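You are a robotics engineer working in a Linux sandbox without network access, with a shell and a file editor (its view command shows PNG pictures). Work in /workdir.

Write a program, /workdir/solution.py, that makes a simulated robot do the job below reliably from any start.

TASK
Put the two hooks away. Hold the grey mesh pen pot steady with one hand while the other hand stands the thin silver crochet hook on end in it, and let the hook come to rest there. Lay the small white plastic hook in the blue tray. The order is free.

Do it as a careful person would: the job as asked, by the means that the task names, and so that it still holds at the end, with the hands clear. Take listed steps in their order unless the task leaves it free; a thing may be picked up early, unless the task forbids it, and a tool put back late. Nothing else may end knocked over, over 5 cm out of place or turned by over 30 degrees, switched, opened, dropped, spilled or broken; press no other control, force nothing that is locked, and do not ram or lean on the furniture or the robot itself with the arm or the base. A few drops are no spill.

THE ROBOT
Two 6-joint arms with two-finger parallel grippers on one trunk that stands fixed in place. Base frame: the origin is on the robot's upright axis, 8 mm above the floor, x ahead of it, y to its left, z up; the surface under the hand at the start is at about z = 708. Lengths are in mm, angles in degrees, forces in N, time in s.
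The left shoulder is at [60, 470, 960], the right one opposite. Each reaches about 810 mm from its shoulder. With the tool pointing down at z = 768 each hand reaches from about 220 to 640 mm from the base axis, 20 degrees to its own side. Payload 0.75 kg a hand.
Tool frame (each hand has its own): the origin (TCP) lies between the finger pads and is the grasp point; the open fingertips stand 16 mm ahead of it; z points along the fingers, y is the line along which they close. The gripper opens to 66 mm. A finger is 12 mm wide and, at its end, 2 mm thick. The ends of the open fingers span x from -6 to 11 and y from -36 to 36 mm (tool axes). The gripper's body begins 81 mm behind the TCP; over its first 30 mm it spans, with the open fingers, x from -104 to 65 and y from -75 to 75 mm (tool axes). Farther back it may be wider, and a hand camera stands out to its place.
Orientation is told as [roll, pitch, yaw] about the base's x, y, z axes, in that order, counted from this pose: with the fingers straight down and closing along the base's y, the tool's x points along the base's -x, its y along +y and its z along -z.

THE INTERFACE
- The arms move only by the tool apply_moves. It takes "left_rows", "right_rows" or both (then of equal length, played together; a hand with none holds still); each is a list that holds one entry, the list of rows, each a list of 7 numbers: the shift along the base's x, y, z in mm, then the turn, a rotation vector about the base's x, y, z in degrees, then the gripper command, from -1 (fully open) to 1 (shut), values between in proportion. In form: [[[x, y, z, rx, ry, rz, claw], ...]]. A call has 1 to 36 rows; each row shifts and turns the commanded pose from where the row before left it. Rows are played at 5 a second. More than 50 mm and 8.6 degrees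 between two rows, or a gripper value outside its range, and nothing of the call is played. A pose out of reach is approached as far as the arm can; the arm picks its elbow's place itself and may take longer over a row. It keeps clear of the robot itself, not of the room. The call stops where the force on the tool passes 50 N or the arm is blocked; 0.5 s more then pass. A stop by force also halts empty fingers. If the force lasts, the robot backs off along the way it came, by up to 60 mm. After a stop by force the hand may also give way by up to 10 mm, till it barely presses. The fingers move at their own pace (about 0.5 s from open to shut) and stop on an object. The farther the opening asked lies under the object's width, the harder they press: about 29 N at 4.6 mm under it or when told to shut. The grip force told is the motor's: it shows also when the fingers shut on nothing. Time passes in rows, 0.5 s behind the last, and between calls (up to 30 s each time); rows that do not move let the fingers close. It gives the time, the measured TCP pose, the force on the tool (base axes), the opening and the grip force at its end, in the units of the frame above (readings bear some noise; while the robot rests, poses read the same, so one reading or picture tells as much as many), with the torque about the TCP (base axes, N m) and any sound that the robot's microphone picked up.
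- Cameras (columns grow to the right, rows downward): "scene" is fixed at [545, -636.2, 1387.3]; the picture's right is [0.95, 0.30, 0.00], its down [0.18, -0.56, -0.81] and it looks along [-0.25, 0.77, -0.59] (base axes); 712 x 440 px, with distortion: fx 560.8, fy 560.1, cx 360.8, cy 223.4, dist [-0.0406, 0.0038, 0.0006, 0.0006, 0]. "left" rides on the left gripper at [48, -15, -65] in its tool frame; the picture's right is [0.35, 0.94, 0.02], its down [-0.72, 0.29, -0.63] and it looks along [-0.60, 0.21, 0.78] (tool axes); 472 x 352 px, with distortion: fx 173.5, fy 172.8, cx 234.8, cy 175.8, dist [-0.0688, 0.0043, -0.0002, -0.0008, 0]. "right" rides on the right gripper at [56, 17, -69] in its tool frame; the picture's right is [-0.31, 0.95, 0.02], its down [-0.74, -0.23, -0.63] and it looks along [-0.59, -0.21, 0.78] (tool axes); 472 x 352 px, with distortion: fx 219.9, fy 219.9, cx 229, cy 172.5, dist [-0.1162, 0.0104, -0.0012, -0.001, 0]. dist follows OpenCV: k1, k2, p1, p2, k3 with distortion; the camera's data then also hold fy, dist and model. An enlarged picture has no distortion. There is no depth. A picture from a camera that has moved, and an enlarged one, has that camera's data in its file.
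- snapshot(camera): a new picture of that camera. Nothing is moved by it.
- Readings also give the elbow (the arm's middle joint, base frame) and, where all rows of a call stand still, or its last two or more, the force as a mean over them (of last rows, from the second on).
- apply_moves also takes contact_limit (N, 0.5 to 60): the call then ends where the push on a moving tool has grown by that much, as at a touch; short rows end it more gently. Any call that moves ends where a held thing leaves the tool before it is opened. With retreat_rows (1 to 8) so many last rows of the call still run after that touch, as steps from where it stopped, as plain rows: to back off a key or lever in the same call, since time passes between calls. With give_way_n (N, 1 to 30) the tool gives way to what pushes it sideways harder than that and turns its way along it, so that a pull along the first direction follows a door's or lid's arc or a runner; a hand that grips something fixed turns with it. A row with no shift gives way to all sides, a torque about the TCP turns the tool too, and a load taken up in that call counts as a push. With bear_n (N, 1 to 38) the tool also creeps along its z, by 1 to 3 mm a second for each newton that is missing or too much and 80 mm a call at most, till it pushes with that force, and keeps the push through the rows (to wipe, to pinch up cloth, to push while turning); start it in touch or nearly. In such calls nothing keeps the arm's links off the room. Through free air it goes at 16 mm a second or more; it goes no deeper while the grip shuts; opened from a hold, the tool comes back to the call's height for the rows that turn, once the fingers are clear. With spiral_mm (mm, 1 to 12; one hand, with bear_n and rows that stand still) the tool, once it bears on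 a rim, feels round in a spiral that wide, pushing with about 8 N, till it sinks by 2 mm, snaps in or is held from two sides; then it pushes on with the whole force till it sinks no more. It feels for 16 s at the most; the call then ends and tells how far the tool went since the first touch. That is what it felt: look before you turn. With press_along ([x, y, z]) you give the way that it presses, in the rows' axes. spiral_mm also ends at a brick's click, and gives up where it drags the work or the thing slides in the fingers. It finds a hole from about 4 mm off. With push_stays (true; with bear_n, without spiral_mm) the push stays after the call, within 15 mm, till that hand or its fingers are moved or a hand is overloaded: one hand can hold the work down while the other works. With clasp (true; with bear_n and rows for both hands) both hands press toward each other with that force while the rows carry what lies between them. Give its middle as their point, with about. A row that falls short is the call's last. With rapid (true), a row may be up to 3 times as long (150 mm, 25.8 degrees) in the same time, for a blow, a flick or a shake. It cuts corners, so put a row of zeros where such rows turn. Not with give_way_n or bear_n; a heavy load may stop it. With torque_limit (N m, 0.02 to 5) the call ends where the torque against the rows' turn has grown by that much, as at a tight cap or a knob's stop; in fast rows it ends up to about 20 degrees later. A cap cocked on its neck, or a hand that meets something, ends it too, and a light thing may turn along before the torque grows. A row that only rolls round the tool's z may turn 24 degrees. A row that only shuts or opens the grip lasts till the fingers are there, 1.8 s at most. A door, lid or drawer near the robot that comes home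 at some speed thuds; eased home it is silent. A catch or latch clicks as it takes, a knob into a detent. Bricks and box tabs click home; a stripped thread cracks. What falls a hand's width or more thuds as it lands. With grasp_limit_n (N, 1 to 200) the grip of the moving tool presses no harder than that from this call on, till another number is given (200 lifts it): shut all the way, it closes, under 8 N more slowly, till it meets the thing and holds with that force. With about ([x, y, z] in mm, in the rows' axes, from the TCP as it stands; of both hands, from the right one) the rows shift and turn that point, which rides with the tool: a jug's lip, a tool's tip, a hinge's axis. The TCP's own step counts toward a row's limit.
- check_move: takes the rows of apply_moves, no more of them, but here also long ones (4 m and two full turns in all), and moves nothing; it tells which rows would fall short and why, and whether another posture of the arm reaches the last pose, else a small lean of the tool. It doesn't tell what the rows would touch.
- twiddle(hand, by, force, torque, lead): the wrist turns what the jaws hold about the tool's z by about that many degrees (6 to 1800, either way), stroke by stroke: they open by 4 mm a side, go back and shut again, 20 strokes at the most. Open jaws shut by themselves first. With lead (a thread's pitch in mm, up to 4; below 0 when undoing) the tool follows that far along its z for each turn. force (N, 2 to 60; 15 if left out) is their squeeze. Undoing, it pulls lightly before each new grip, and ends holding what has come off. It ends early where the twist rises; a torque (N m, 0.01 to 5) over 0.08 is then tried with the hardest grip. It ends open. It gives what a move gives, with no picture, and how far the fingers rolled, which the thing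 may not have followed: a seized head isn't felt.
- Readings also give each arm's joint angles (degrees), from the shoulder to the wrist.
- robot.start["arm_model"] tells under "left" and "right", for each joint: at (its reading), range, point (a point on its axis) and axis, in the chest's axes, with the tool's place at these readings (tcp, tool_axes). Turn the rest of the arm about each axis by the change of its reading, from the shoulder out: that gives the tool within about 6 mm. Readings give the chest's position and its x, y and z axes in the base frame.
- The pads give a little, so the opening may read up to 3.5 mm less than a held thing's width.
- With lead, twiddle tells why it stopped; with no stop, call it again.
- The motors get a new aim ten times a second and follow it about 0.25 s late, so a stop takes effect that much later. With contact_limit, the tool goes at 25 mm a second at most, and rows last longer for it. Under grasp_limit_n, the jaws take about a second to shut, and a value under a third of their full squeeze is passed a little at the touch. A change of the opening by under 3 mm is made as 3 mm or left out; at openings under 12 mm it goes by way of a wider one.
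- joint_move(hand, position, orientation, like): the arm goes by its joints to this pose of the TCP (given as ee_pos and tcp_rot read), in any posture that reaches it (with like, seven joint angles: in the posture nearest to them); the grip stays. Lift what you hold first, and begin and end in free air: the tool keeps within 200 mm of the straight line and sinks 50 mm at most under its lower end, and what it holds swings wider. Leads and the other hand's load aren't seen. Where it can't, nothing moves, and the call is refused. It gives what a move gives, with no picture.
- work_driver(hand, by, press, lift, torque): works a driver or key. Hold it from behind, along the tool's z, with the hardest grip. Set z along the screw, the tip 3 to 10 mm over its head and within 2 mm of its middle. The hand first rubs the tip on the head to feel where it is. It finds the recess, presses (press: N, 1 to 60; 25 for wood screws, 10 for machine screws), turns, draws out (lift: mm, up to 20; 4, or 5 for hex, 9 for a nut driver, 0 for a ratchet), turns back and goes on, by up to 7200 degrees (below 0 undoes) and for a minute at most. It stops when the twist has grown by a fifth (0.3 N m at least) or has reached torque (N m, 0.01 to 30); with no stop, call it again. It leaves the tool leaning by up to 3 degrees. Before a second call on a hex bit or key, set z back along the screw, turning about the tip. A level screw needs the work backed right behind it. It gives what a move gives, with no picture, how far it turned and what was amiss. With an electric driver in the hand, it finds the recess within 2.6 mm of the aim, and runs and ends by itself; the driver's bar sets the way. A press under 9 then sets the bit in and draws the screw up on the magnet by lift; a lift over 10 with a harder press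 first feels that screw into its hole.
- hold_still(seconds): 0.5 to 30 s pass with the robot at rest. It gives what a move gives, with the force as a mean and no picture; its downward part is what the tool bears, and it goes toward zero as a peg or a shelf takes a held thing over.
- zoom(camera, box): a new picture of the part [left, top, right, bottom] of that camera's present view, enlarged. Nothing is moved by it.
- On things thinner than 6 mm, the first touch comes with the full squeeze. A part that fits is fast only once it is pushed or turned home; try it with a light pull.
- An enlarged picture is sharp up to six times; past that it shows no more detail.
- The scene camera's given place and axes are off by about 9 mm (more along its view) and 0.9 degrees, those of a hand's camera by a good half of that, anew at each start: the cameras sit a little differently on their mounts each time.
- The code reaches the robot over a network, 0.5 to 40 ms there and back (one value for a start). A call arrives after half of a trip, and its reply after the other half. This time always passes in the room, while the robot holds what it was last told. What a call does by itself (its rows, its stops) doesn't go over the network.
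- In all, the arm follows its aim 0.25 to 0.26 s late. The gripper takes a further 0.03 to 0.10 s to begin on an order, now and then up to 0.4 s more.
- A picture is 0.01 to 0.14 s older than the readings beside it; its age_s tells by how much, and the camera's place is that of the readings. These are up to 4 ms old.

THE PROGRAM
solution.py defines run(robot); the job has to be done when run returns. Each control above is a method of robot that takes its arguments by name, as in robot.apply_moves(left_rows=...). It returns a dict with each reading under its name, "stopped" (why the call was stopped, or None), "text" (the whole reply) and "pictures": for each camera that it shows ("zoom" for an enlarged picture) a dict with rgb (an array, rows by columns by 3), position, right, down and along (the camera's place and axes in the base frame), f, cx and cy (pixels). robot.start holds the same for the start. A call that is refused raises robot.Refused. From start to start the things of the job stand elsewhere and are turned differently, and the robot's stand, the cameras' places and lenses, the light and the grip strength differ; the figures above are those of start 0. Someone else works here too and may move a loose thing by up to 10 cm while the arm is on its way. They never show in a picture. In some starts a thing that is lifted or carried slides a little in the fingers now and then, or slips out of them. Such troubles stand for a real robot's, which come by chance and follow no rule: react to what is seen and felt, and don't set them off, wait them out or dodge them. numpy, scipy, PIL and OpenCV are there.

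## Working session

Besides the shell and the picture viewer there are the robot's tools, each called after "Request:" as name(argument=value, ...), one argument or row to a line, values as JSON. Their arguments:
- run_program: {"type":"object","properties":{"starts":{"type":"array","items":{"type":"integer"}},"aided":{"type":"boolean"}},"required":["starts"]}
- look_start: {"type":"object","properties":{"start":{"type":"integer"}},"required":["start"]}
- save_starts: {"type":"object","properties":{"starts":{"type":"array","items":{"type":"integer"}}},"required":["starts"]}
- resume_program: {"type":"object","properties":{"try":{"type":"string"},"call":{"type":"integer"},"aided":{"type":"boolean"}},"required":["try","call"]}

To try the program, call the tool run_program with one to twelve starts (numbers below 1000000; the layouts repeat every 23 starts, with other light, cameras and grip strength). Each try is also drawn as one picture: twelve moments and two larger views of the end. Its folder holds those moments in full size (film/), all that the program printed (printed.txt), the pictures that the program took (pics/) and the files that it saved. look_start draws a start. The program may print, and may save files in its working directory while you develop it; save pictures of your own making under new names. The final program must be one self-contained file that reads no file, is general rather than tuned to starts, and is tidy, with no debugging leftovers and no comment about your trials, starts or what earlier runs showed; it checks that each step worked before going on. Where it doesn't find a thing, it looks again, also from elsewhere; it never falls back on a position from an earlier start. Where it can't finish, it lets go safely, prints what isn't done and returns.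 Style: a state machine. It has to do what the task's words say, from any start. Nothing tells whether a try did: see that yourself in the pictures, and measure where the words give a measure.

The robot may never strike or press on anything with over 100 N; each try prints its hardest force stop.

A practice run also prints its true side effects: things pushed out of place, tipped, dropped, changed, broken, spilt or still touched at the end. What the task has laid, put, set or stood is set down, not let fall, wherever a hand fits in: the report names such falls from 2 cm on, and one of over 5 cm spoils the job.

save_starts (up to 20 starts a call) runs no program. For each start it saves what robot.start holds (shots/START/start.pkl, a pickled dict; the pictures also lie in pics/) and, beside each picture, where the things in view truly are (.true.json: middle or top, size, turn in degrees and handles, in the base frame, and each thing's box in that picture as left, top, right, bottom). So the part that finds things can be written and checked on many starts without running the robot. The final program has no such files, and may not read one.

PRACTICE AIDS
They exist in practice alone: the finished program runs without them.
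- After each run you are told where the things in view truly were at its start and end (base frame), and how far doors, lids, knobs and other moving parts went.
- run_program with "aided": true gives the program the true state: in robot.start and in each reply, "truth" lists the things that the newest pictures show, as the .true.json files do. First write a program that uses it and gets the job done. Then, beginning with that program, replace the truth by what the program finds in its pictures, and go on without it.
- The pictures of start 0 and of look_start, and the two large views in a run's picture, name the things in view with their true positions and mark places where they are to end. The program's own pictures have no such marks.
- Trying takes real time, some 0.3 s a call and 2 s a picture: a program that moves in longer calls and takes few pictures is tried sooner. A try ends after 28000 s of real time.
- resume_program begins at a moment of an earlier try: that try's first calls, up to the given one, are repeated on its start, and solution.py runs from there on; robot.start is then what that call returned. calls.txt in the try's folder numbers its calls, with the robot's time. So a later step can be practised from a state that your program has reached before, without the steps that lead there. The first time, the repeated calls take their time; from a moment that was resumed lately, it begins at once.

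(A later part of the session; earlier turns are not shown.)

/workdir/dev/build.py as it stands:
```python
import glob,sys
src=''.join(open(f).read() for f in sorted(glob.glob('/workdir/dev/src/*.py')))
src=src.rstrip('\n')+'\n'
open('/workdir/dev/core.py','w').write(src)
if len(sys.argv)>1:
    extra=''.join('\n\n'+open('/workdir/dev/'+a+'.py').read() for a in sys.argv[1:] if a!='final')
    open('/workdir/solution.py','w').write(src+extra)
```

```bash
cd /workdir/dev && cp /workdir/solution.py /tmp/sol_before.py && python3 build.py final && cmp /workdir/solution.py /tmp/sol_before.py && echo same; python3 lint.py /workdir/solution.py; wc -l /workdir/solution.py; grep -n "open(\|truth\|devlog\|trace" /workdir/solution.py | head; ls /workdir; ls /workdir/runs 2>/dev/null | tail -5
```

```text
same
undefined set()
unused ['__lt__', '__getitem__']
unused attrs []
unknown self attrs set()
long [] lines 2024
2024 /workdir/solution.py
364:def trace_outline(view, patch, count=90):
386:    outline = trace_outline(view, patch)
408:                return tray, trace_outline(view, patch)
dev
pics
runs
shots
solution.py
start0
tmp
042_start59
042_start60
042_start61
042_start918254
043_start61
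```

Request:
run_program(
  starts=[3101,3102,3103,3104,3105,3106,3107,3108,3109,3110],
)

```text
start 3101: the program ran to its end; ended at 326 s after 191 calls; force stops 0; side effects: none; picture: runs/044_start3101/film.png
truly, at the start (base frame, mm): pen pot middle [282.0, -87.0, 784.0], turned -130.0 degrees; crochet hook middle [374.0, 400.0, 739.0], turned 135.0 degrees; pot top [282.0, -87.0, 740.0], turned -130.0 degrees; white printed hook middle [304.0, 221.0, 751.0], turned 89.0 degrees; blue parts tray top [384.0, 144.0, 739.0], turned -95.0 degrees; plate cleaner bottle trigger middle [539.0, 469.0, 909.0], turned to -0.0 degrees (shut 0.0, open 20.0); plate cleaner bottle middle [510.0, 463.0, 844.0], turned -169.0 degrees; press heater switch middle [460.0, -75.0, 768.0], turned to -12.0 degrees (shut -12.0, open 12.0); press handle middle [516.0, -158.0, 873.0], slid to -0.0 (shut 0.0, open 43.0); press plug middle [502.0, 108.0, 776.0], turned -6.0 degrees; press cord middle [499.0, 10.0, 755.0]; blue parts tray middle [384.0, 144.0, 749.0], turned -5.0 degrees; lid middle [602.0, 415.0, 773.0], turned -112.0 degrees; kitchen scale tare button middle [477.0, 236.0, 754.0], slid to -0.0 (shut 0.0, open 2.0); kitchen scale middle [564.0, 279.0, 745.0], turned -96.0 degrees; bed glue pot middle [602.0, 415.0, 756.0], turned -112.0 degrees
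truly, at the end (base frame, mm): pen pot middle [282.0, -88.0, 784.0], turned -133.0 degrees; crochet hook middle [294.0, -65.0, 799.0], turned 155.0 degrees; pot top [282.0, -88.0, 740.0], turned -133.0 degrees; white printed hook middle [388.0, 145.0, 754.0], turned 42.0 degrees; blue parts tray top [384.0, 144.0, 739.0], turned -95.0 degrees; plate cleaner bottle trigger middle [539.0, 469.0, 909.0], turned to -0.0 degrees (shut 0.0, open 20.0); plate cleaner bottle middle [510.0, 463.0, 844.0], turned -169.0 degrees; kitchen scale tare button middle [477.0, 236.0, 754.0], slid to -0.0 (shut 0.0, open 2.0); lid middle [602.0, 415.0, 773.0], turned -112.0 degrees; bed glue pot middle [602.0, 415.0, 756.0], turned -112.0 degrees; dryer heat dial middle [426.0, -425.0, 786.0], turned to 0.0 degrees (shut 0.0, open 90.0); dryer start key middle [439.0, -301.0, 776.0], slid to -0.0 (shut 0.0, open 1.0); kitchen scale middle [564.0, 279.0, 745.0], turned -96.0 degrees; teal glue applicator middle [589.0, 546.0, 770.0], turned -42.0 degrees; blue mounting block middle [434.0, -246.0, 746.0], turned -6.0 degrees; blue parts tray middle [384.0, 144.0, 749.0], turned -5.0 degrees
truly, parts that move: plate cleaner bottle trigger turns from 0 (shut) to 20 (open) degrees: -0 at the start, -0 to -0 on the way, -0 at the end; press heater switch turns from -12 (shut) to 12 (open) degrees: -12 at the start, -12 to -12 on the way, -12 at the end; press handle slides from 0 (shut) to 43 (open) mm: -0 at the start, -0 to -0 on the way, -0 at the end; kitchen scale tare button slides from 0 (shut) to 2 (open) mm: -0 at the start, -0 to -0 on the way, -0 at the end; dryer start key slides from 0 (shut) to 1 (open) mm: -0 at the start, -0 to -0 on the way, -0 at the end; dryer heat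 dial turns from 0 (shut) to 90 (open) degrees: 0 at the start, 0 to 0 on the way, 0 at the end; dryer lid turns from 0 (shut) to 100 (open) degrees: -0 at the start, -0 to -0 on the way, -0 at the end; light strip switch turns from -12 (shut) to 12 (open) degrees: 12 at the start, 12 to 12 on the way, 12 at the end
Setback in PICK_WHITE_HOOK: the white hook is no longer under the hand.

start 3102: the program ran to its end; ended at 286 s after 185 calls; force stops 0; side effects: none; picture: runs/044_start3102/film.png
truly, at the start (base frame, mm): pen pot middle [393.0, -62.0, 834.0], turned 159.0 degrees; crochet hook middle [397.0, 460.0, 789.0], turned 25.0 degrees; pot top [393.0, -62.0, 790.0], turned 159.0 degrees; white printed hook middle [264.0, 276.0, 801.0], turned 130.0 degrees; blue parts tray top [430.0, 213.0, 789.0], turned 171.0 degrees; press heater switch middle [564.0, -7.0, 821.0], turned to -12.0 degrees (shut -12.0, open 12.0); blue parts tray middle [430.0, 213.0, 800.0], turned -99.0 degrees; plate cleaner bottle trigger middle [544.0, 560.0, 973.0], turned to -0.0 degrees (shut 0.0, open 20.0); kitchen scale tare button middle [508.0, 328.0, 806.0], slid to -0.0 (shut 0.0, open 2.0); press handle middle [637.0, -87.0, 934.0], slid to -0.0 (shut 0.0, open 46.0); plate cleaner bottle middle [512.0, 560.0, 902.0], turned -179.0 degrees; press cord middle [593.0, 90.0, 807.0]; press plug middle [581.0, 195.0, 829.0], turned 2.0 degrees; insert press middle [626.0, -67.0, 897.0], turned 2.0 degrees; blue mounting block middle [563.0, -193.0, 796.0], turned 2.0 degrees; kitchen scale middle [597.0, 385.0, 795.0], turned -90.0 degrees
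truly, at the end (base frame, mm): pen pot middle [394.0, -61.0, 834.0], turned 160.0 degrees; crochet hook middle [390.0, -38.0, 847.0], turned -18.0 degrees; pot top [394.0, -61.0, 790.0], turned 160.0 degrees; white printed hook middle [429.0, 213.0, 805.0], turned 130.0 degrees; blue parts tray top [431.0, 212.0, 789.0], turned 171.0 degrees; blue parts tray middle [431.0, 212.0, 800.0], turned -99.0 degrees; kitchen scale tare button middle [508.0, 328.0, 806.0], slid to -0.0 (shut 0.0, open 2.0); plate cleaner bottle middle [512.0, 560.0, 902.0], turned -179.0 degrees; plate cleaner bottle trigger middle [544.0, 560.0, 973.0], turned to -0.0 degrees (shut 0.0, open 20.0); press plug middle [581.0, 195.0, 829.0], turned 2.0 degrees; kitchen scale middle [597.0, 385.0, 795.0], turned -90.0 degrees
truly, parts that move: press heater switch turns from -12 (shut) to 12 (open) degrees: -12 at the start, -12 to -12 on the way, -12 at the end; plate cleaner bottle trigger turns from 0 (shut) to 20 (open) degrees: -0 at the start, -0 to -0 on the way, -0 at the end; kitchen scale tare button slides from 0 (shut) to 2 (open) mm: -0 at the start, -0 to -0 on the way, -0 at the end; press handle slides from 0 (shut) to 46 (open) mm: -0 at the start, -0 to -0 on the way, -0 at the end; dryer start key slides from 0 (shut) to 2 (open) mm: -0 at the start, -0 to -0 on the way, -0 at the end; dryer heat dial turns from 0 (shut) to 90 (open) degrees: 0 at the start, 0 to 0 on the way, 0 at the end; dryer lid turns from 0 (shut) to 100 (open) degrees: -0 at the start, -0 to -0 on the way, -0 at the end; brass insert slides from 0 (shut) to 5 (open) mm: 0 at the start, 0 to 0 on the way, 0 at the end
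Setback in PICK_WHITE_HOOK: the white hook is no longer under the hand.

start 3103: the program ran to its end; ended at 274 s after 163 calls; force stops 0; side effects: none; picture: runs/044_start3103/film.png
truly, at the start (base frame, mm): pen pot middle [371.0, -77.0, 858.0], turned 178.0 degrees; crochet hook middle [466.0, 459.0, 811.0], turned -34.0 degrees; pot top [371.0, -77.0, 812.0], turned 178.0 degrees; white printed hook middle [412.0, 346.0, 823.0], turned -162.0 degrees; blue parts tray top [356.0, 139.0, 811.0], turned -113.0 degrees; plate cleaner bottle trigger middle [590.0, 514.0, 1001.0], turned to -0.0 degrees (shut 0.0, open 20.0); dryer heat dial middle [534.0, -466.0, 864.0], turned to 0.0 degrees (shut 0.0, open 90.0); plate cleaner bottle middle [560.0, 528.0, 928.0], turned 156.0 degrees; dryer start key middle [542.0, -327.0, 853.0], slid to -0.0 (shut 0.0, open 2.0); light strip switch middle [593.0, -598.0, 868.0], turned to 12.0 degrees (shut -12.0, open 12.0); kitchen scale tare button middle [546.0, 270.0, 828.0], slid to -0.0 (shut 0.0, open 2.0); spool dryer middle [630.0, -410.0, 848.0], turned -3.0 degrees; heat key middle [589.0, -625.0, 865.0], slid to -0.0 (shut 0.0, open 2.0); dryer lid middle [659.0, -406.0, 893.0], turned to -0.0 degrees (shut 0.0, open 100.0); model dial middle [616.0, -616.0, 875.0], turned to 0.0 degrees (shut 0.0, open 90.0); blue mounting block middle [533.0, -265.0, 819.0], turned -3.0 degrees
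truly, at the end (base frame, mm): pen pot middle [367.0, -73.0, 858.0], turned -174.0 degrees; crochet hook middle [386.0, -58.0, 872.0], turned -160.0 degrees; pot top [367.0, -73.0, 812.0], turned -174.0 degrees; white printed hook middle [358.0, 136.0, 828.0], turned -162.0 degrees; blue parts tray top [357.0, 138.0, 811.0], turned -113.0 degrees; blue parts tray middle [357.0, 138.0, 823.0], turned -23.0 degrees; dryer start key middle [542.0, -327.0, 853.0], slid to -0.0 (shut 0.0, open 2.0); dryer heat dial middle [534.0, -466.0, 864.0], turned to 0.0 degrees (shut 0.0, open 90.0); blue mounting block middle [533.0, -265.0, 819.0], turned -3.0 degrees; kitchen scale tare button middle [546.0, 270.0, 828.0], slid to -0.0 (shut 0.0, open 2.0); spool dryer middle [630.0, -410.0, 848.0], turned -3.0 degrees; plate cleaner bottle middle [560.0, 528.0, 928.0], turned 156.0 degrees
truly, parts that move: plate cleaner bottle trigger turns from 0 (shut) to 20 (open) degrees: -0 at the start, -0 to -0 on the way, -0 at the end; dryer heat dial turns from 0 (shut) to 90 (open) degrees: 0 at the start, 0 to 0 on the way, 0 at the end; dryer start key slides from 0 (shut) to 2 (open) mm: -0 at the start, -0 to -0 on the way, -0 at the end; light strip switch turns from -12 (shut) to 12 (open) degrees: 12 at the start, 12 to 12 on the way, 12 at the end; kitchen scale tare button slides from 0 (shut) to 2 (open) mm: -0 at the start, -0 to -0 on the way, -0 at the end; heat key slides from 0 (shut) to 2 (open) mm: -0 at the start, -0 to -0 on the way, -0 at the end; dryer lid turns from 0 (shut) to 100 (open) degrees: -0 at the start, -0 to -0 on the way, -0 at the end; model dial turns from 0 (shut) to 90 (open) degrees: 0 at the start, 0 to 0 on the way, 0 at the end

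start 3104: the program ran to its end; ended at 471 s after 319 calls; force stops 1, the hardest at 50 N; side effects: none; picture: runs/044_start3104/film.png
truly, at the start (base frame, mm): pen pot middle [626.0, 269.0, 866.0], turned 75.0 degrees; crochet hook middle [403.0, 573.0, 817.0], turned -2.0 degrees; pot top [626.0, 269.0, 818.0], turned 75.0 degrees; white printed hook middle [355.0, 481.0, 830.0], turned -153.0 degrees; blue parts tray top [541.0, 416.0, 817.0], turned -79.0 degrees; blue parts tray middle [541.0, 416.0, 828.0], turned 11.0 degrees; kitchen scale tare button middle [634.0, 505.0, 835.0], slid to -0.0 (shut 0.0, open 2.0); press plug middle [694.0, 373.0, 859.0], turned 7.0 degrees
truly, at the end (base frame, mm): pen pot middle [626.0, 270.0, 866.0], turned 75.0 degrees; crochet hook middle [620.0, 268.0, 872.0], turned -134.0 degrees; pot top [626.0, 270.0, 818.0], turned 75.0 degrees; white printed hook middle [542.0, 414.0, 834.0], turned -154.0 degrees; blue parts tray top [542.0, 415.0, 817.0], turned -79.0 degrees; blue parts tray middle [542.0, 415.0, 828.0], turned 11.0 degrees
truly, parts that move: kitchen scale tare button slides from 0 (shut) to 2 (open) mm: -0 at the start, -0 to -0 on the way, -0 at the end; press handle slides from 0 (shut) to 47 (open) mm: -0 at the start, -0 to -0 on the way, -0 at the end; press heater switch turns from -12 (shut) to 12 (open) degrees: -12 at the start, -12 to -12 on the way, -12 at the end; dryer start key slides from 0 (shut) to 2 (open) mm: -0 at the start, -0 to -0 on the way, -0 at the end; brass insert slides from 0 (shut) to 6 (open) mm: 0 at the start, 0 to 0 on the way, 0 at the end; dryer heat dial turns from 0 (shut) to 90 (open) degrees: 0 at the start, 0 to 0 on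 the way, 0 at the end; dryer lid turns from 0 (shut) to 100 (open) degrees: -0 at the start, -0 to -0 on the way, -0 at the end; plate cleaner bottle trigger turns from 0 (shut) to 20 (open) degrees: -0 at the start, -0 to -0 on the way, -0 at the end
Setback in CALIBRATE: the right arm stopped in row 1 (right hand): the force on the tool passed its limit at 50 N (the readings are from after the stop); the commanded pose is now the measured one.
Setback in SURVEY: the crochet hook is not seen in the pot.

start 3105: the program ran to its end; ended at 361 s after 230 calls; force stops 0; side effects: none; picture: runs/044_start3105/film.png
truly, at the start (base frame, mm): pen pot middle [298.0, -66.0, 758.0], turned -126.0 degrees; crochet hook middle [622.0, 141.0, 710.0], turned -93.0 degrees; pot top [298.0, -66.0, 712.0], turned -126.0 degrees; white printed hook middle [523.0, 180.0, 723.0], turned 51.0 degrees; blue parts tray top [450.0, 9.0, 710.0], turned 156.0 degrees; press handle middle [461.0, -350.0, 842.0], slid to -0.0 (shut 0.0, open 42.0); press heater switch middle [462.0, -252.0, 739.0], turned to -12.0 degrees (shut -12.0, open 12.0); press cord middle [541.0, -205.0, 726.0]; press plug middle [598.0, -127.0, 747.0], turned -41.0 degrees; insert press middle [466.0, -330.0, 809.0], turned -41.0 degrees; blue parts tray middle [450.0, 9.0, 720.0], turned -114.0 degrees; blue mounting block middle [346.0, -375.0, 717.0], turned -41.0 degrees; dryer plug middle [662.0, -182.0, 747.0], turned -41.0 degrees; dryer start key middle [319.0, -423.0, 747.0], slid to -0.0 (shut 0.0, open 1.0); kitchen scale tare button middle [651.0, 12.0, 726.0], slid to -0.0 (shut 0.0, open 2.0); dryer cord middle [571.0, -389.0, 717.0]
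truly, at the end (base frame, mm): pen pot middle [301.0, -69.0, 758.0], turned -133.0 degrees; crochet hook middle [282.0, -69.0, 769.0], turned -59.0 degrees; pot top [301.0, -69.0, 712.0], turned -133.0 degrees; white printed hook middle [451.0, 5.0, 727.0], turned 51.0 degrees; blue parts tray top [450.0, 9.0, 710.0], turned 156.0 degrees; dryer start key middle [319.0, -423.0, 747.0], slid to -0.0 (shut 0.0, open 1.0); dryer heat dial middle [239.0, -516.0, 757.0], turned to 0.0 degrees (shut 0.0, open 90.0); press handle middle [461.0, -350.0, 842.0], slid to -0.0 (shut 0.0, open 42.0); blue mounting block middle [346.0, -375.0, 717.0], turned -41.0 degrees; spool dryer middle [335.0, -528.0, 743.0], turned -41.0 degrees; dryer lid middle [358.0, -542.0, 783.0], turned to -0.0 degrees (shut 0.0, open 100.0); grey filament spool middle [361.0, -545.0, 736.0], turned -121.0 degrees; press heater switch middle [462.0, -252.0, 739.0], turned to -12.0 degrees (shut -12.0, open 12.0); insert press middle [466.0, -330.0, 809.0], turned -41.0 degrees; light strip switch middle [209.0, -639.0, 760.0], turned to 12.0 degrees (shut -12.0, open 12.0); model dial middle [215.0, -665.0, 767.0], turned to 0.0 degrees (shut 0.0, open 90.0)
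truly, parts that move: press handle slides from 0 (shut) to 42 (open) mm: -0 at the start, -0 to -0 on the way, -0 at the end; press heater switch turns from -12 (shut) to 12 (open) degrees: -12 at the start, -12 to -12 on the way, -12 at the end; dryer start key slides from 0 (shut) to 1 (open) mm: -0 at the start, -0 to -0 on the way, -0 at the end; kitchen scale tare button slides from 0 (shut) to 2 (open) mm: -0 at the start, -0 to -0 on the way, -0 at the end; dryer heat dial turns from 0 (shut) to 90 (open) degrees: 0 at the start, 0 to 0 on the way, 0 at the end; dryer lid turns from 0 (shut) to 100 (open) degrees: -0 at the start, -0 to -0 on the way, -0 at the end; light strip switch turns from -12 (shut) to 12 (open) degrees: 12 at the start, 12 to 12 on the way, 12 at the end; model dial turns from 0 (shut) to 90 (open) degrees: 0 at the start, 0 to 0 on the way, 0 at the end
Setback in STAND_CROCHET_HOOK: the left arm stopped in row 6 (left hand): the held thing left the tool; the commanded pose is now the measured one.

start 3106: the program ran to its end; ended at 270 s after 172 calls; force stops 0; side effects: none; picture: runs/044_start3106/film.png
truly, at the start (base frame, mm): pen pot middle [465.0, -125.0, 857.0], turned -134.0 degrees; crochet hook middle [370.0, 457.0, 806.0], turned -132.0 degrees; pot top [465.0, -125.0, 807.0], turned -134.0 degrees; white printed hook middle [319.0, 211.0, 819.0], turned 62.0 degrees; blue parts tray top [442.0, 162.0, 806.0], turned -93.0 degrees; plate cleaner bottle trigger middle [610.0, 563.0, 993.0], turned to -0.0 degrees (shut 0.0, open 20.0); plate cleaner bottle middle [587.0, 540.0, 922.0], turned -135.0 degrees; kitchen scale tare button middle [579.0, 232.0, 823.0], slid to -0.0 (shut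 0.0, open 2.0); blue parts tray middle [442.0, 162.0, 817.0], turned -3.0 degrees; kitchen scale middle [654.0, 310.0, 812.0], turned -77.0 degrees; press heater switch middle [625.0, -82.0, 838.0], turned to -12.0 degrees (shut -12.0, open 12.0); lid middle [716.0, 483.0, 844.0], turned -48.0 degrees; press plug middle [641.0, 125.0, 847.0], turned 2.0 degrees; press cord middle [654.0, 17.0, 824.0]; press handle middle [699.0, -164.0, 954.0], slid to -0.0 (shut 0.0, open 47.0); bed glue pot middle [716.0, 483.0, 824.0], turned -48.0 degrees
truly, at the end (base frame, mm): pen pot middle [465.0, -127.0, 857.0], turned -137.0 degrees; crochet hook middle [477.0, -101.0, 873.0], turned -87.0 degrees; pot top [465.0, -127.0, 807.0], turned -137.0 degrees; white printed hook middle [443.0, 163.0, 823.0], turned 63.0 degrees; blue parts tray top [442.0, 162.0, 806.0], turned -93.0 degrees; blue parts tray middle [442.0, 162.0, 817.0], turned -3.0 degrees; kitchen scale tare button middle [579.0, 232.0, 823.0], slid to -0.0 (shut 0.0, open 2.0); plate cleaner bottle middle [587.0, 540.0, 922.0], turned -135.0 degrees
truly, parts that move: plate cleaner bottle trigger turns from 0 (shut) to 20 (open) degrees: -0 at the start, -0 to -0 on the way, -0 at the end; kitchen scale tare button slides from 0 (shut) to 2 (open) mm: -0 at the start, -0 to -0 on the way, -0 at the end; press heater switch turns from -12 (shut) to 12 (open) degrees: -12 at the start, -12 to -12 on the way, -12 at the end; press handle slides from 0 (shut) to 47 (open) mm: -0 at the start, -0 to -0 on the way, -0 at the end; dryer lid turns from 0 (shut) to 100 (open) degrees: -0 at the start, -0 to -0 on the way, -0 at the end

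start 3107: the program ran to its end; ended at 424 s after 287 calls; force stops 0; side effects: none; picture: runs/044_start3107/film.png
truly, at the start (base frame, mm): pen pot middle [411.0, -107.0, 869.0], turned 72.0 degrees; crochet hook middle [437.0, 359.0, 819.0], turned 151.0 degrees; pot top [411.0, -107.0, 820.0], turned 72.0 degrees; white printed hook middle [332.0, 411.0, 832.0], turned -7.0 degrees; blue parts tray top [406.0, 129.0, 819.0], turned -91.0 degrees; blue parts tray middle [406.0, 129.0, 830.0], turned -1.0 degrees; press heater switch middle [617.0, -64.0, 852.0], turned to -12.0 degrees (shut -12.0, open 12.0); press cord middle [642.0, 37.0, 837.0]; press plug middle [624.0, 146.0, 861.0], turned 5.0 degrees; blue mounting block middle [569.0, -265.0, 827.0], turned 37.0 degrees; press handle middle [696.0, -143.0, 969.0], slid to -0.0 (shut 0.0, open 48.0); insert press middle [684.0, -123.0, 931.0], turned 5.0 degrees; kitchen scale tare button middle [560.0, 259.0, 836.0], slid to -0.0 (shut 0.0, open 2.0); dryer plug middle [720.0, 154.0, 861.0], turned 5.0 degrees
truly, at the end (base frame, mm): pen pot middle [411.0, -106.0, 869.0], turned 68.0 degrees; crochet hook middle [393.0, -84.0, 884.0], turned -46.0 degrees; pot top [411.0, -106.0, 820.0], turned 68.0 degrees; white printed hook middle [404.0, 130.0, 836.0], turned -4.0 degrees; blue parts tray top [406.0, 129.0, 819.0], turned -91.0 degrees; blue parts tray middle [406.0, 129.0, 830.0], turned -1.0 degrees; kitchen scale tare button middle [560.0, 259.0, 836.0], slid to -0.0 (shut 0.0, open 2.0); plate cleaner bottle middle [574.0, 556.0, 936.0], turned 156.0 degrees; blue mounting block middle [569.0, -265.0, 827.0], turned 37.0 degrees; plate cleaner bottle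 trigger middle [604.0, 543.0, 1009.0], turned to -0.0 degrees (shut 0.0, open 20.0)
truly, parts that move: press heater switch turns from -12 (shut) to 12 (open) degrees: -12 at the start, -12 to -12 on the way, -12 at the end; press handle slides from 0 (shut) to 48 (open) mm: -0 at the start, -0 to -0 on the way, -0 at the end; kitchen scale tare button slides from 0 (shut) to 2 (open) mm: -0 at the start, -0 to -0 on the way, -0 at the end; plate cleaner bottle trigger turns from 0 (shut) to 20 (open) degrees: -0 at the start, -0 to -0 on the way, -0 at the end; brass insert slides from 0 (shut) to 6 (open) mm: 0 at the start, 0 to 0 on the way, 0 at the end; dryer lid turns from 0 (shut) to 100 (open) degrees: -0 at the start, -0 to -0 on the way, -0 at the end
Setback in PICK_WHITE_HOOK: the white hook is no longer under the hand.
Setback in STAND_CROCHET_HOOK: the left arm stopped in row 7 (left hand): the held thing left the tool; the commanded pose is now the measured one.
Setback in PICK_CROCHET_HOOK: the left arm stopped in row 5 (left hand): the held thing left the tool; the commanded pose is now the measured one.

start 3108: the program ran to its end; ended at 274 s after 183 calls; force stops 0; side effects: none; picture: runs/044_start3108/film.png
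truly, at the start (base frame, mm): pen pot middle [369.0, -120.0, 873.0], turned 8.0 degrees; crochet hook middle [350.0, 376.0, 821.0], turned -61.0 degrees; pot top [369.0, -120.0, 822.0], turned 8.0 degrees; white printed hook middle [337.0, 157.0, 835.0], turned 132.0 degrees; blue parts tray top [476.0, 144.0, 822.0], turned -165.0 degrees; kitchen scale tare button middle [542.0, 268.0, 838.0], slid to -0.0 (shut 0.0, open 2.0); blue parts tray middle [476.0, 144.0, 833.0], turned -75.0 degrees; press heater switch middle [586.0, -77.0, 854.0], turned to -12.0 degrees (shut -12.0, open 12.0); press cord middle [611.0, 24.0, 839.0]; press plug middle [595.0, 133.0, 863.0], turned 4.0 degrees; press handle middle [664.0, -157.0, 970.0], slid to -0.0 (shut 0.0, open 48.0); kitchen scale middle [629.0, 334.0, 828.0], turned -86.0 degrees; plate cleaner bottle middle [556.0, 556.0, 938.0], turned -168.0 degrees; insert press middle [652.0, -137.0, 933.0], turned 4.0 degrees; lid middle [640.0, 502.0, 861.0], turned -73.0 degrees; dryer plug middle [691.0, 139.0, 863.0], turned 4.0 degrees
truly, at the end (base frame, mm): pen pot middle [369.0, -122.0, 873.0], turned 7.0 degrees; crochet hook middle [360.0, -98.0, 886.0], turned -32.0 degrees; pot top [369.0, -122.0, 822.0], turned 7.0 degrees; white printed hook middle [474.0, 142.0, 840.0], turned 129.0 degrees; blue parts tray top [477.0, 143.0, 822.0], turned -165.0 degrees; blue parts tray middle [476.0, 143.0, 833.0], turned -75.0 degrees; kitchen scale tare button middle [542.0, 268.0, 838.0], slid to -0.0 (shut 0.0, open 2.0); plate cleaner bottle middle [556.0, 556.0, 938.0], turned -168.0 degrees; blue mounting block middle [591.0, -270.0, 829.0], turned 4.0 degrees
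truly, parts that move: kitchen scale tare button slides from 0 (shut) to 2 (open) mm: -0 at the start, -0 to -0 on the way, -0 at the end; press heater switch turns from -12 (shut) to 12 (open) degrees: -12 at the start, -12 to -12 on the way, -12 at the end; press handle slides from 0 (shut) to 48 (open) mm: -0 at the start, -0 to -0 on the way, -0 at the end; dryer heat dial turns from 0 (shut) to 90 (open) degrees: 0 at the start, 0 to 0 on the way, 0 at the end; dryer lid turns from 0 (shut) to 100 (open) degrees: -0 at the start, -0 to -0 on the way, -0 at the end; brass insert slides from 0 (shut) to 6 (open) mm: 0 at the start, 0 to 0 on the way, 0 at the end
Setback in PICK_WHITE_HOOK: the white hook is no longer under the hand.

start 3109: the program ran to its end; ended at 295 s after 189 calls; force stops 0; side effects: none; picture: runs/044_start3109/film.png
truly, at the start (base frame, mm): pen pot middle [411.0, 42.0, 771.0], turned -34.0 degrees; crochet hook middle [399.0, 481.0, 729.0], turned 38.0 degrees; pot top [411.0, 42.0, 730.0], turned -34.0 degrees; white printed hook middle [296.0, 427.0, 740.0], turned 151.0 degrees; blue parts tray top [444.0, 221.0, 729.0], turned -85.0 degrees; plate cleaner bottle trigger middle [580.0, 508.0, 897.0], turned to -0.0 degrees (shut 0.0, open 20.0); plate cleaner bottle middle [554.0, 520.0, 833.0], turned 156.0 degrees; blue parts tray middle [444.0, 221.0, 739.0], turned 5.0 degrees; press heater switch middle [549.0, 34.0, 759.0], turned to -12.0 degrees (shut -12.0, open 12.0); press handle middle [613.0, -41.0, 862.0], slid to -0.0 (shut 0.0, open 42.0); press cord middle [577.0, 122.0, 745.0]; kitchen scale tare button middle [518.0, 330.0, 745.0], slid to -0.0 (shut 0.0, open 2.0); press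 plug middle [569.0, 219.0, 766.0], turned 0.0 degrees; blue mounting block middle [542.0, -137.0, 736.0], turned 0.0 degrees; insert press middle [603.0, -22.0, 828.0], turned 0.0 degrees; lid middle [632.0, 538.0, 763.0], turned -95.0 degrees
truly, at the end (base frame, mm): pen pot middle [409.0, 42.0, 771.0], turned -32.0 degrees; crochet hook middle [429.0, 53.0, 785.0], turned 167.0 degrees; pot top [409.0, 42.0, 730.0], turned -32.0 degrees; white printed hook middle [445.0, 219.0, 744.0], turned 132.0 degrees; blue parts tray top [444.0, 221.0, 729.0], turned -85.0 degrees; blue parts tray middle [444.0, 221.0, 739.0], turned 5.0 degrees; kitchen scale tare button middle [518.0, 330.0, 745.0], slid to -0.0 (shut 0.0, open 2.0); dryer heat dial middle [555.0, -314.0, 776.0], turned to 0.0 degrees (shut 0.0, open 90.0); plate cleaner bottle middle [554.0, 520.0, 833.0], turned 156.0 degrees; plate cleaner bottle trigger middle [580.0, 508.0, 897.0], turned to -0.0 degrees (shut 0.0, open 20.0); press plug middle [569.0, 219.0, 766.0], turned 0.0 degrees
truly, parts that move: plate cleaner bottle trigger turns from 0 (shut) to 20 (open) degrees: -0 at the start, -0 to -0 on the way, -0 at the end; press heater switch turns from -12 (shut) to 12 (open) degrees: -12 at the start, -12 to -12 on the way, -12 at the end; press handle slides from 0 (shut) to 42 (open) mm: -0 at the start, -0 to -0 on the way, -0 at the end; kitchen scale tare button slides from 0 (shut) to 2 (open) mm: -0 at the start, -0 to -0 on the way, -0 at the end; dryer heat dial turns from 0 (shut) to 90 (open) degrees: 0 at the start, 0 to 0 on the way, 0 at the end; brass insert slides from 0 (shut) to 5 (open) mm: 0 at the start, 0 to 0 on the way, 0 at the end
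Setback in PICK_WHITE_HOOK: the white hook is no longer under the hand.

start 3110: the program ran to its end; ended at 278 s after 184 calls; force stops 0; side effects: none; picture: runs/044_start3110/film.png
truly, at the start (base frame, mm): pen pot middle [361.0, -43.0, 833.0], turned 125.0 degrees; crochet hook middle [353.0, 443.0, 789.0], turned -8.0 degrees; pot top [361.0, -43.0, 790.0], turned 125.0 degrees; white printed hook middle [345.0, 318.0, 801.0], turned -120.0 degrees; blue parts tray top [456.0, 209.0, 789.0], turned -69.0 degrees; blue parts tray middle [456.0, 209.0, 800.0], turned 21.0 degrees; plate cleaner bottle trigger middle [559.0, 509.0, 971.0], turned to -0.0 degrees (shut 0.0, open 20.0); press heater switch middle [589.0, -50.0, 821.0], turned to -12.0 degrees (shut -12.0, open 12.0); press plug middle [597.0, 151.0, 829.0], turned 4.0 degrees; plate cleaner bottle middle [536.0, 489.0, 901.0], turned -139.0 degrees; press cord middle [613.0, 47.0, 807.0]; press handle middle [663.0, -127.0, 932.0], slid to -0.0 (shut 0.0, open 46.0); kitchen scale tare button middle [545.0, 281.0, 806.0], slid to -0.0 (shut 0.0, open 2.0); insert press middle [652.0, -107.0, 896.0], turned 4.0 degrees
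truly, at the end (base frame, mm): pen pot middle [362.0, -41.0, 833.0], turned 124.0 degrees; crochet hook middle [340.0, -55.0, 847.0], turned 69.0 degrees; pot top [362.0, -41.0, 790.0], turned 124.0 degrees; white printed hook middle [459.0, 207.0, 804.0], turned -120.0 degrees; blue parts tray top [456.0, 209.0, 789.0], turned -69.0 degrees; blue parts tray middle [456.0, 209.0, 800.0], turned 21.0 degrees; plate cleaner bottle middle [536.0, 489.0, 901.0], turned -139.0 degrees; plate cleaner bottle trigger middle [559.0, 509.0, 971.0], turned to -0.0 degrees (shut 0.0, open 20.0); kitchen scale tare button middle [545.0, 281.0, 806.0], slid to -0.0 (shut 0.0, open 2.0)
truly, parts that move: plate cleaner bottle trigger turns from 0 (shut) to 20 (open) degrees: -0 at the start, -0 to -0 on the way, -0 at the end; press heater switch turns from -12 (shut) to 12 (open) degrees: -12 at the start, -12 to -12 on the way, -12 at the end; press handle slides from 0 (shut) to 46 (open) mm: -0 at the start, -0 to -0 on the way, -0 at the end; kitchen scale tare button slides from 0 (shut) to 2 (open) mm: -0 at the start, -0 to -0 on the way, -0 at the end; brass insert slides from 0 (shut) to 5 (open) mm: 0 at the start, 0 to 0 on the way, 0 at the end; dryer start key slides from 0 (shut) to 2 (open) mm: -0 at the start, -0 to -0 on the way, -0 at the end; dryer lid turns from 0 (shut) to 100 (open) degrees: -0 at the start, -0 to -0 on the way, -0 at the end
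Setback in PICK_WHITE_HOOK: the white hook is no longer under the hand.
```

View /workdir/runs/044_start3104/film.png

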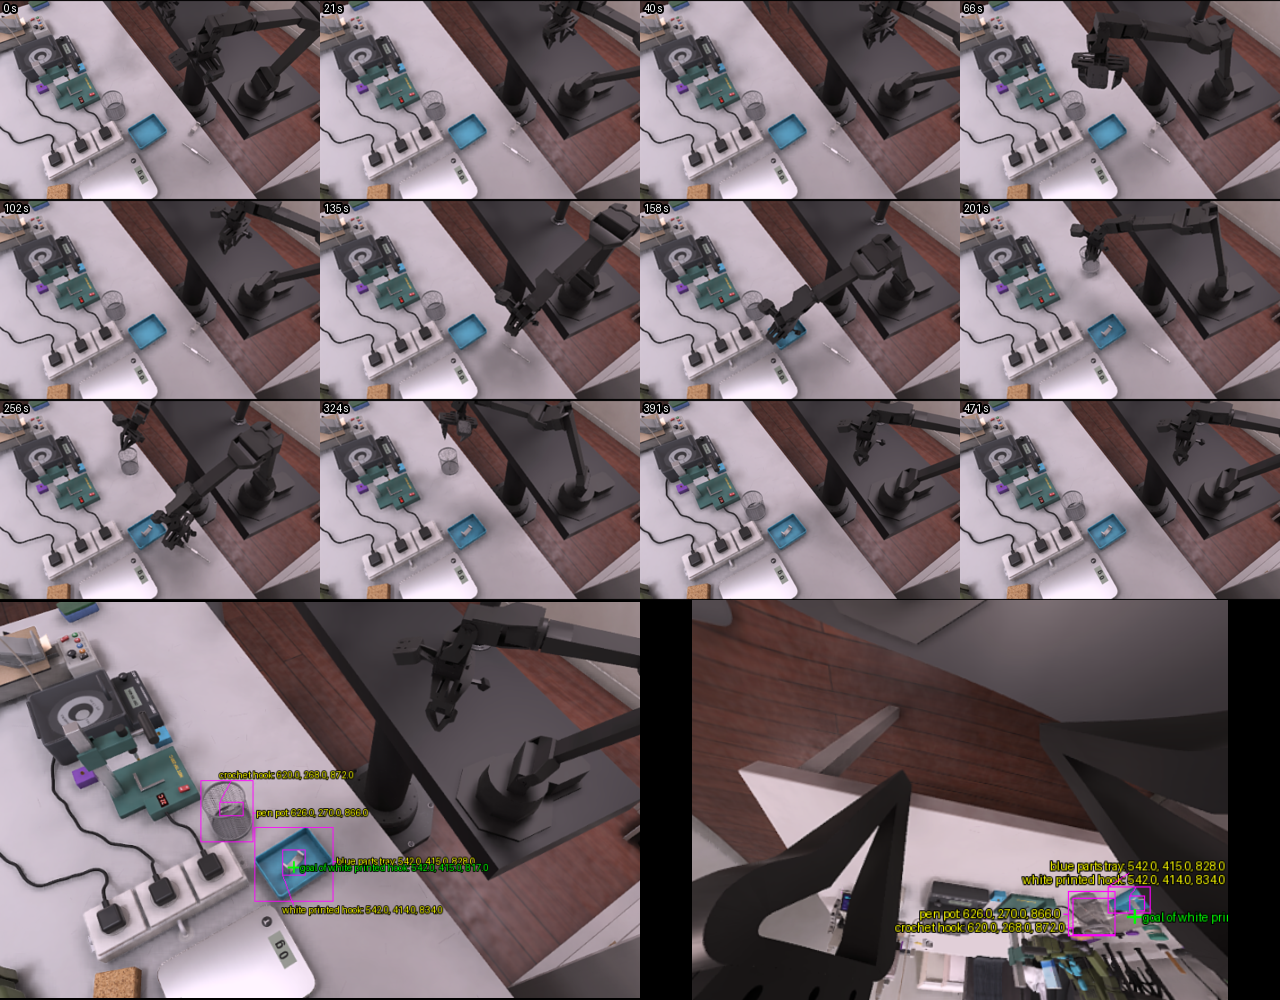

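```bash
cd /workdir/runs/044_start3104; cat printed.txt; ls; ls film; ls pics | grep png | tr '\n' ' '; echo; sed -n 1,60p calls.txt | cut -c1-200
```

```text
Setback in CALIBRATE: the right arm stopped in row 1 (right hand): the force on the tool passed its limit at 50 N (the readings are from after the stop); the commanded pose is now the measured one.
Setback in SURVEY: the crochet hook is not seen in the pot.
calls.txt
film
film.png
pics
printed.txt
solution.py
00_0s.png
01_21s.png
02_40s.png
03_66s.png
04_102s.png
05_135s.png
06_158s.png
07_201s.png
08_256s.png
09_324s.png
10_391s.png
11_471s.png
000_left.png 000_right.png 000_scene.png 004_scene.png 005_zoom.png 012_scene.png 013_zoom.png 017_right.png 018_zoom.png 022_right.png 023_zoom.png 026_right.png 027_zoom.png 031_right.png 032_zoom.png 036_right.png 037_zoom.png 043_left.png 044_zoom.png 049_left.png 050_zoom.png 055_left.png 056_zoom.png 060_left.png 061_zoom.png 065_left.png 066_zoom.png 069_zoom.png 071_zoom.png 072_scene.png 073_zoom.png 074_zoom.png 075_zoom.png 076_zoom.png 077_zoom.png 078_zoom.png 079_zoom.png 080_zoom.png 082_zoom.png 083_zoom.png 084_zoom.png 088_zoom.png 092_zoom.png 105_zoom.png 126_zoom.png 127_zoom.png 128_zoom.png 129_zoom.png 133_zoom.png 137_zoom.png 169_zoom.png 170_zoom.png 171_zoom.png 172_zoom.png 176_zoom.png 180_zoom.png 191_zoom.png 192_zoom.png 195_zoom.png 245_zoom.png 246_zoom.png 247_zoom.png 251_zoom.png 255_zoom.png 260_zoom.png 288_zoom.png 289_zoom.png 290_zoom.png 294_zoom.png 297_zoom.png 300_zoom.png 301_zoom.png 302_zoom.png 303_zoom.png 304_scene.png 305_zoom.png 306_zoom.png 307_zoom.png 308_zoom.png 309_zoom.png 310_zoom.png 311_zoom.png 312_zoom.png 313_zoom.png 316_zoom.png 317_left.png 318_zoom.png 319_zoom.png 320_zoom.png 321_zoom.png 322_zoom.png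 324_zoom.png 328_zoom.png 329_left.png 330_zoom.png 331_zoom.png 332_zoom.png 333_zoom.png 334_zoom.png 335_zoom.png 336_zoom.png 341_zoom.png 342_left.png 343_zoom.png 344_zoom.png 345_zoom.png 346_zoom.png 347_zoom.png 348_zoom.png 349_zoom.png 350_zoom.png 351_zoom.png 356_zoom.png 
1 4.2 s apply_moves
2 8.3 s apply_moves
3 8.3 s snapshot
4 8.4 s zoom
5 13.9 s apply_moves
6 15.2 s apply_moves
7 16.1 s apply_moves
8 20.7 s apply_moves
9 20.8 s snapshot
10 20.8 s zoom
11 26.8 s apply_moves
12 27.5 s apply_moves
13 27.5 s snapshot
14 27.6 s zoom
15 31.5 s apply_moves
16 32.2 s apply_moves
17 32.2 s snapshot
18 32.2 s zoom
19 36.3 s apply_moves
20 37.0 s apply_moves
21 37.0 s snapshot
22 37.0 s zoom
23 39.6 s apply_moves
24 40.3 s apply_moves
25 40.3 s snapshot
26 40.3 s zoom
27 44.7 s apply_moves
28 45.4 s apply_moves
29 45.5 s snapshot
30 45.5 s zoom
31 50.4 s apply_moves
32 56.4 s apply_moves
33 57.1 s apply_moves
34 57.1 s snapshot
35 57.1 s zoom
36 65.7 s apply_moves
37 68.6 s apply_moves
38 69.3 s apply_moves
39 69.3 s snapshot
40 69.3 s zoom
41 77.6 s apply_moves
42 78.9 s apply_moves
43 79.6 s apply_moves
44 79.6 s snapshot
45 79.6 s zoom
46 88.1 s apply_moves
47 88.8 s apply_moves
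48 88.8 s snapshot
49 88.9 s zoom
50 95.4 s apply_moves
51 96.2 s apply_moves
52 96.2 s snapshot
53 96.2 s zoom
54 102.0 s apply_moves
55 102.0 s zoom
56 103.2 s apply_moves
57 103.2 s zoom
58 103.3 s snapshot
59 103.3 s zoom
60 103.4 s zoom
```

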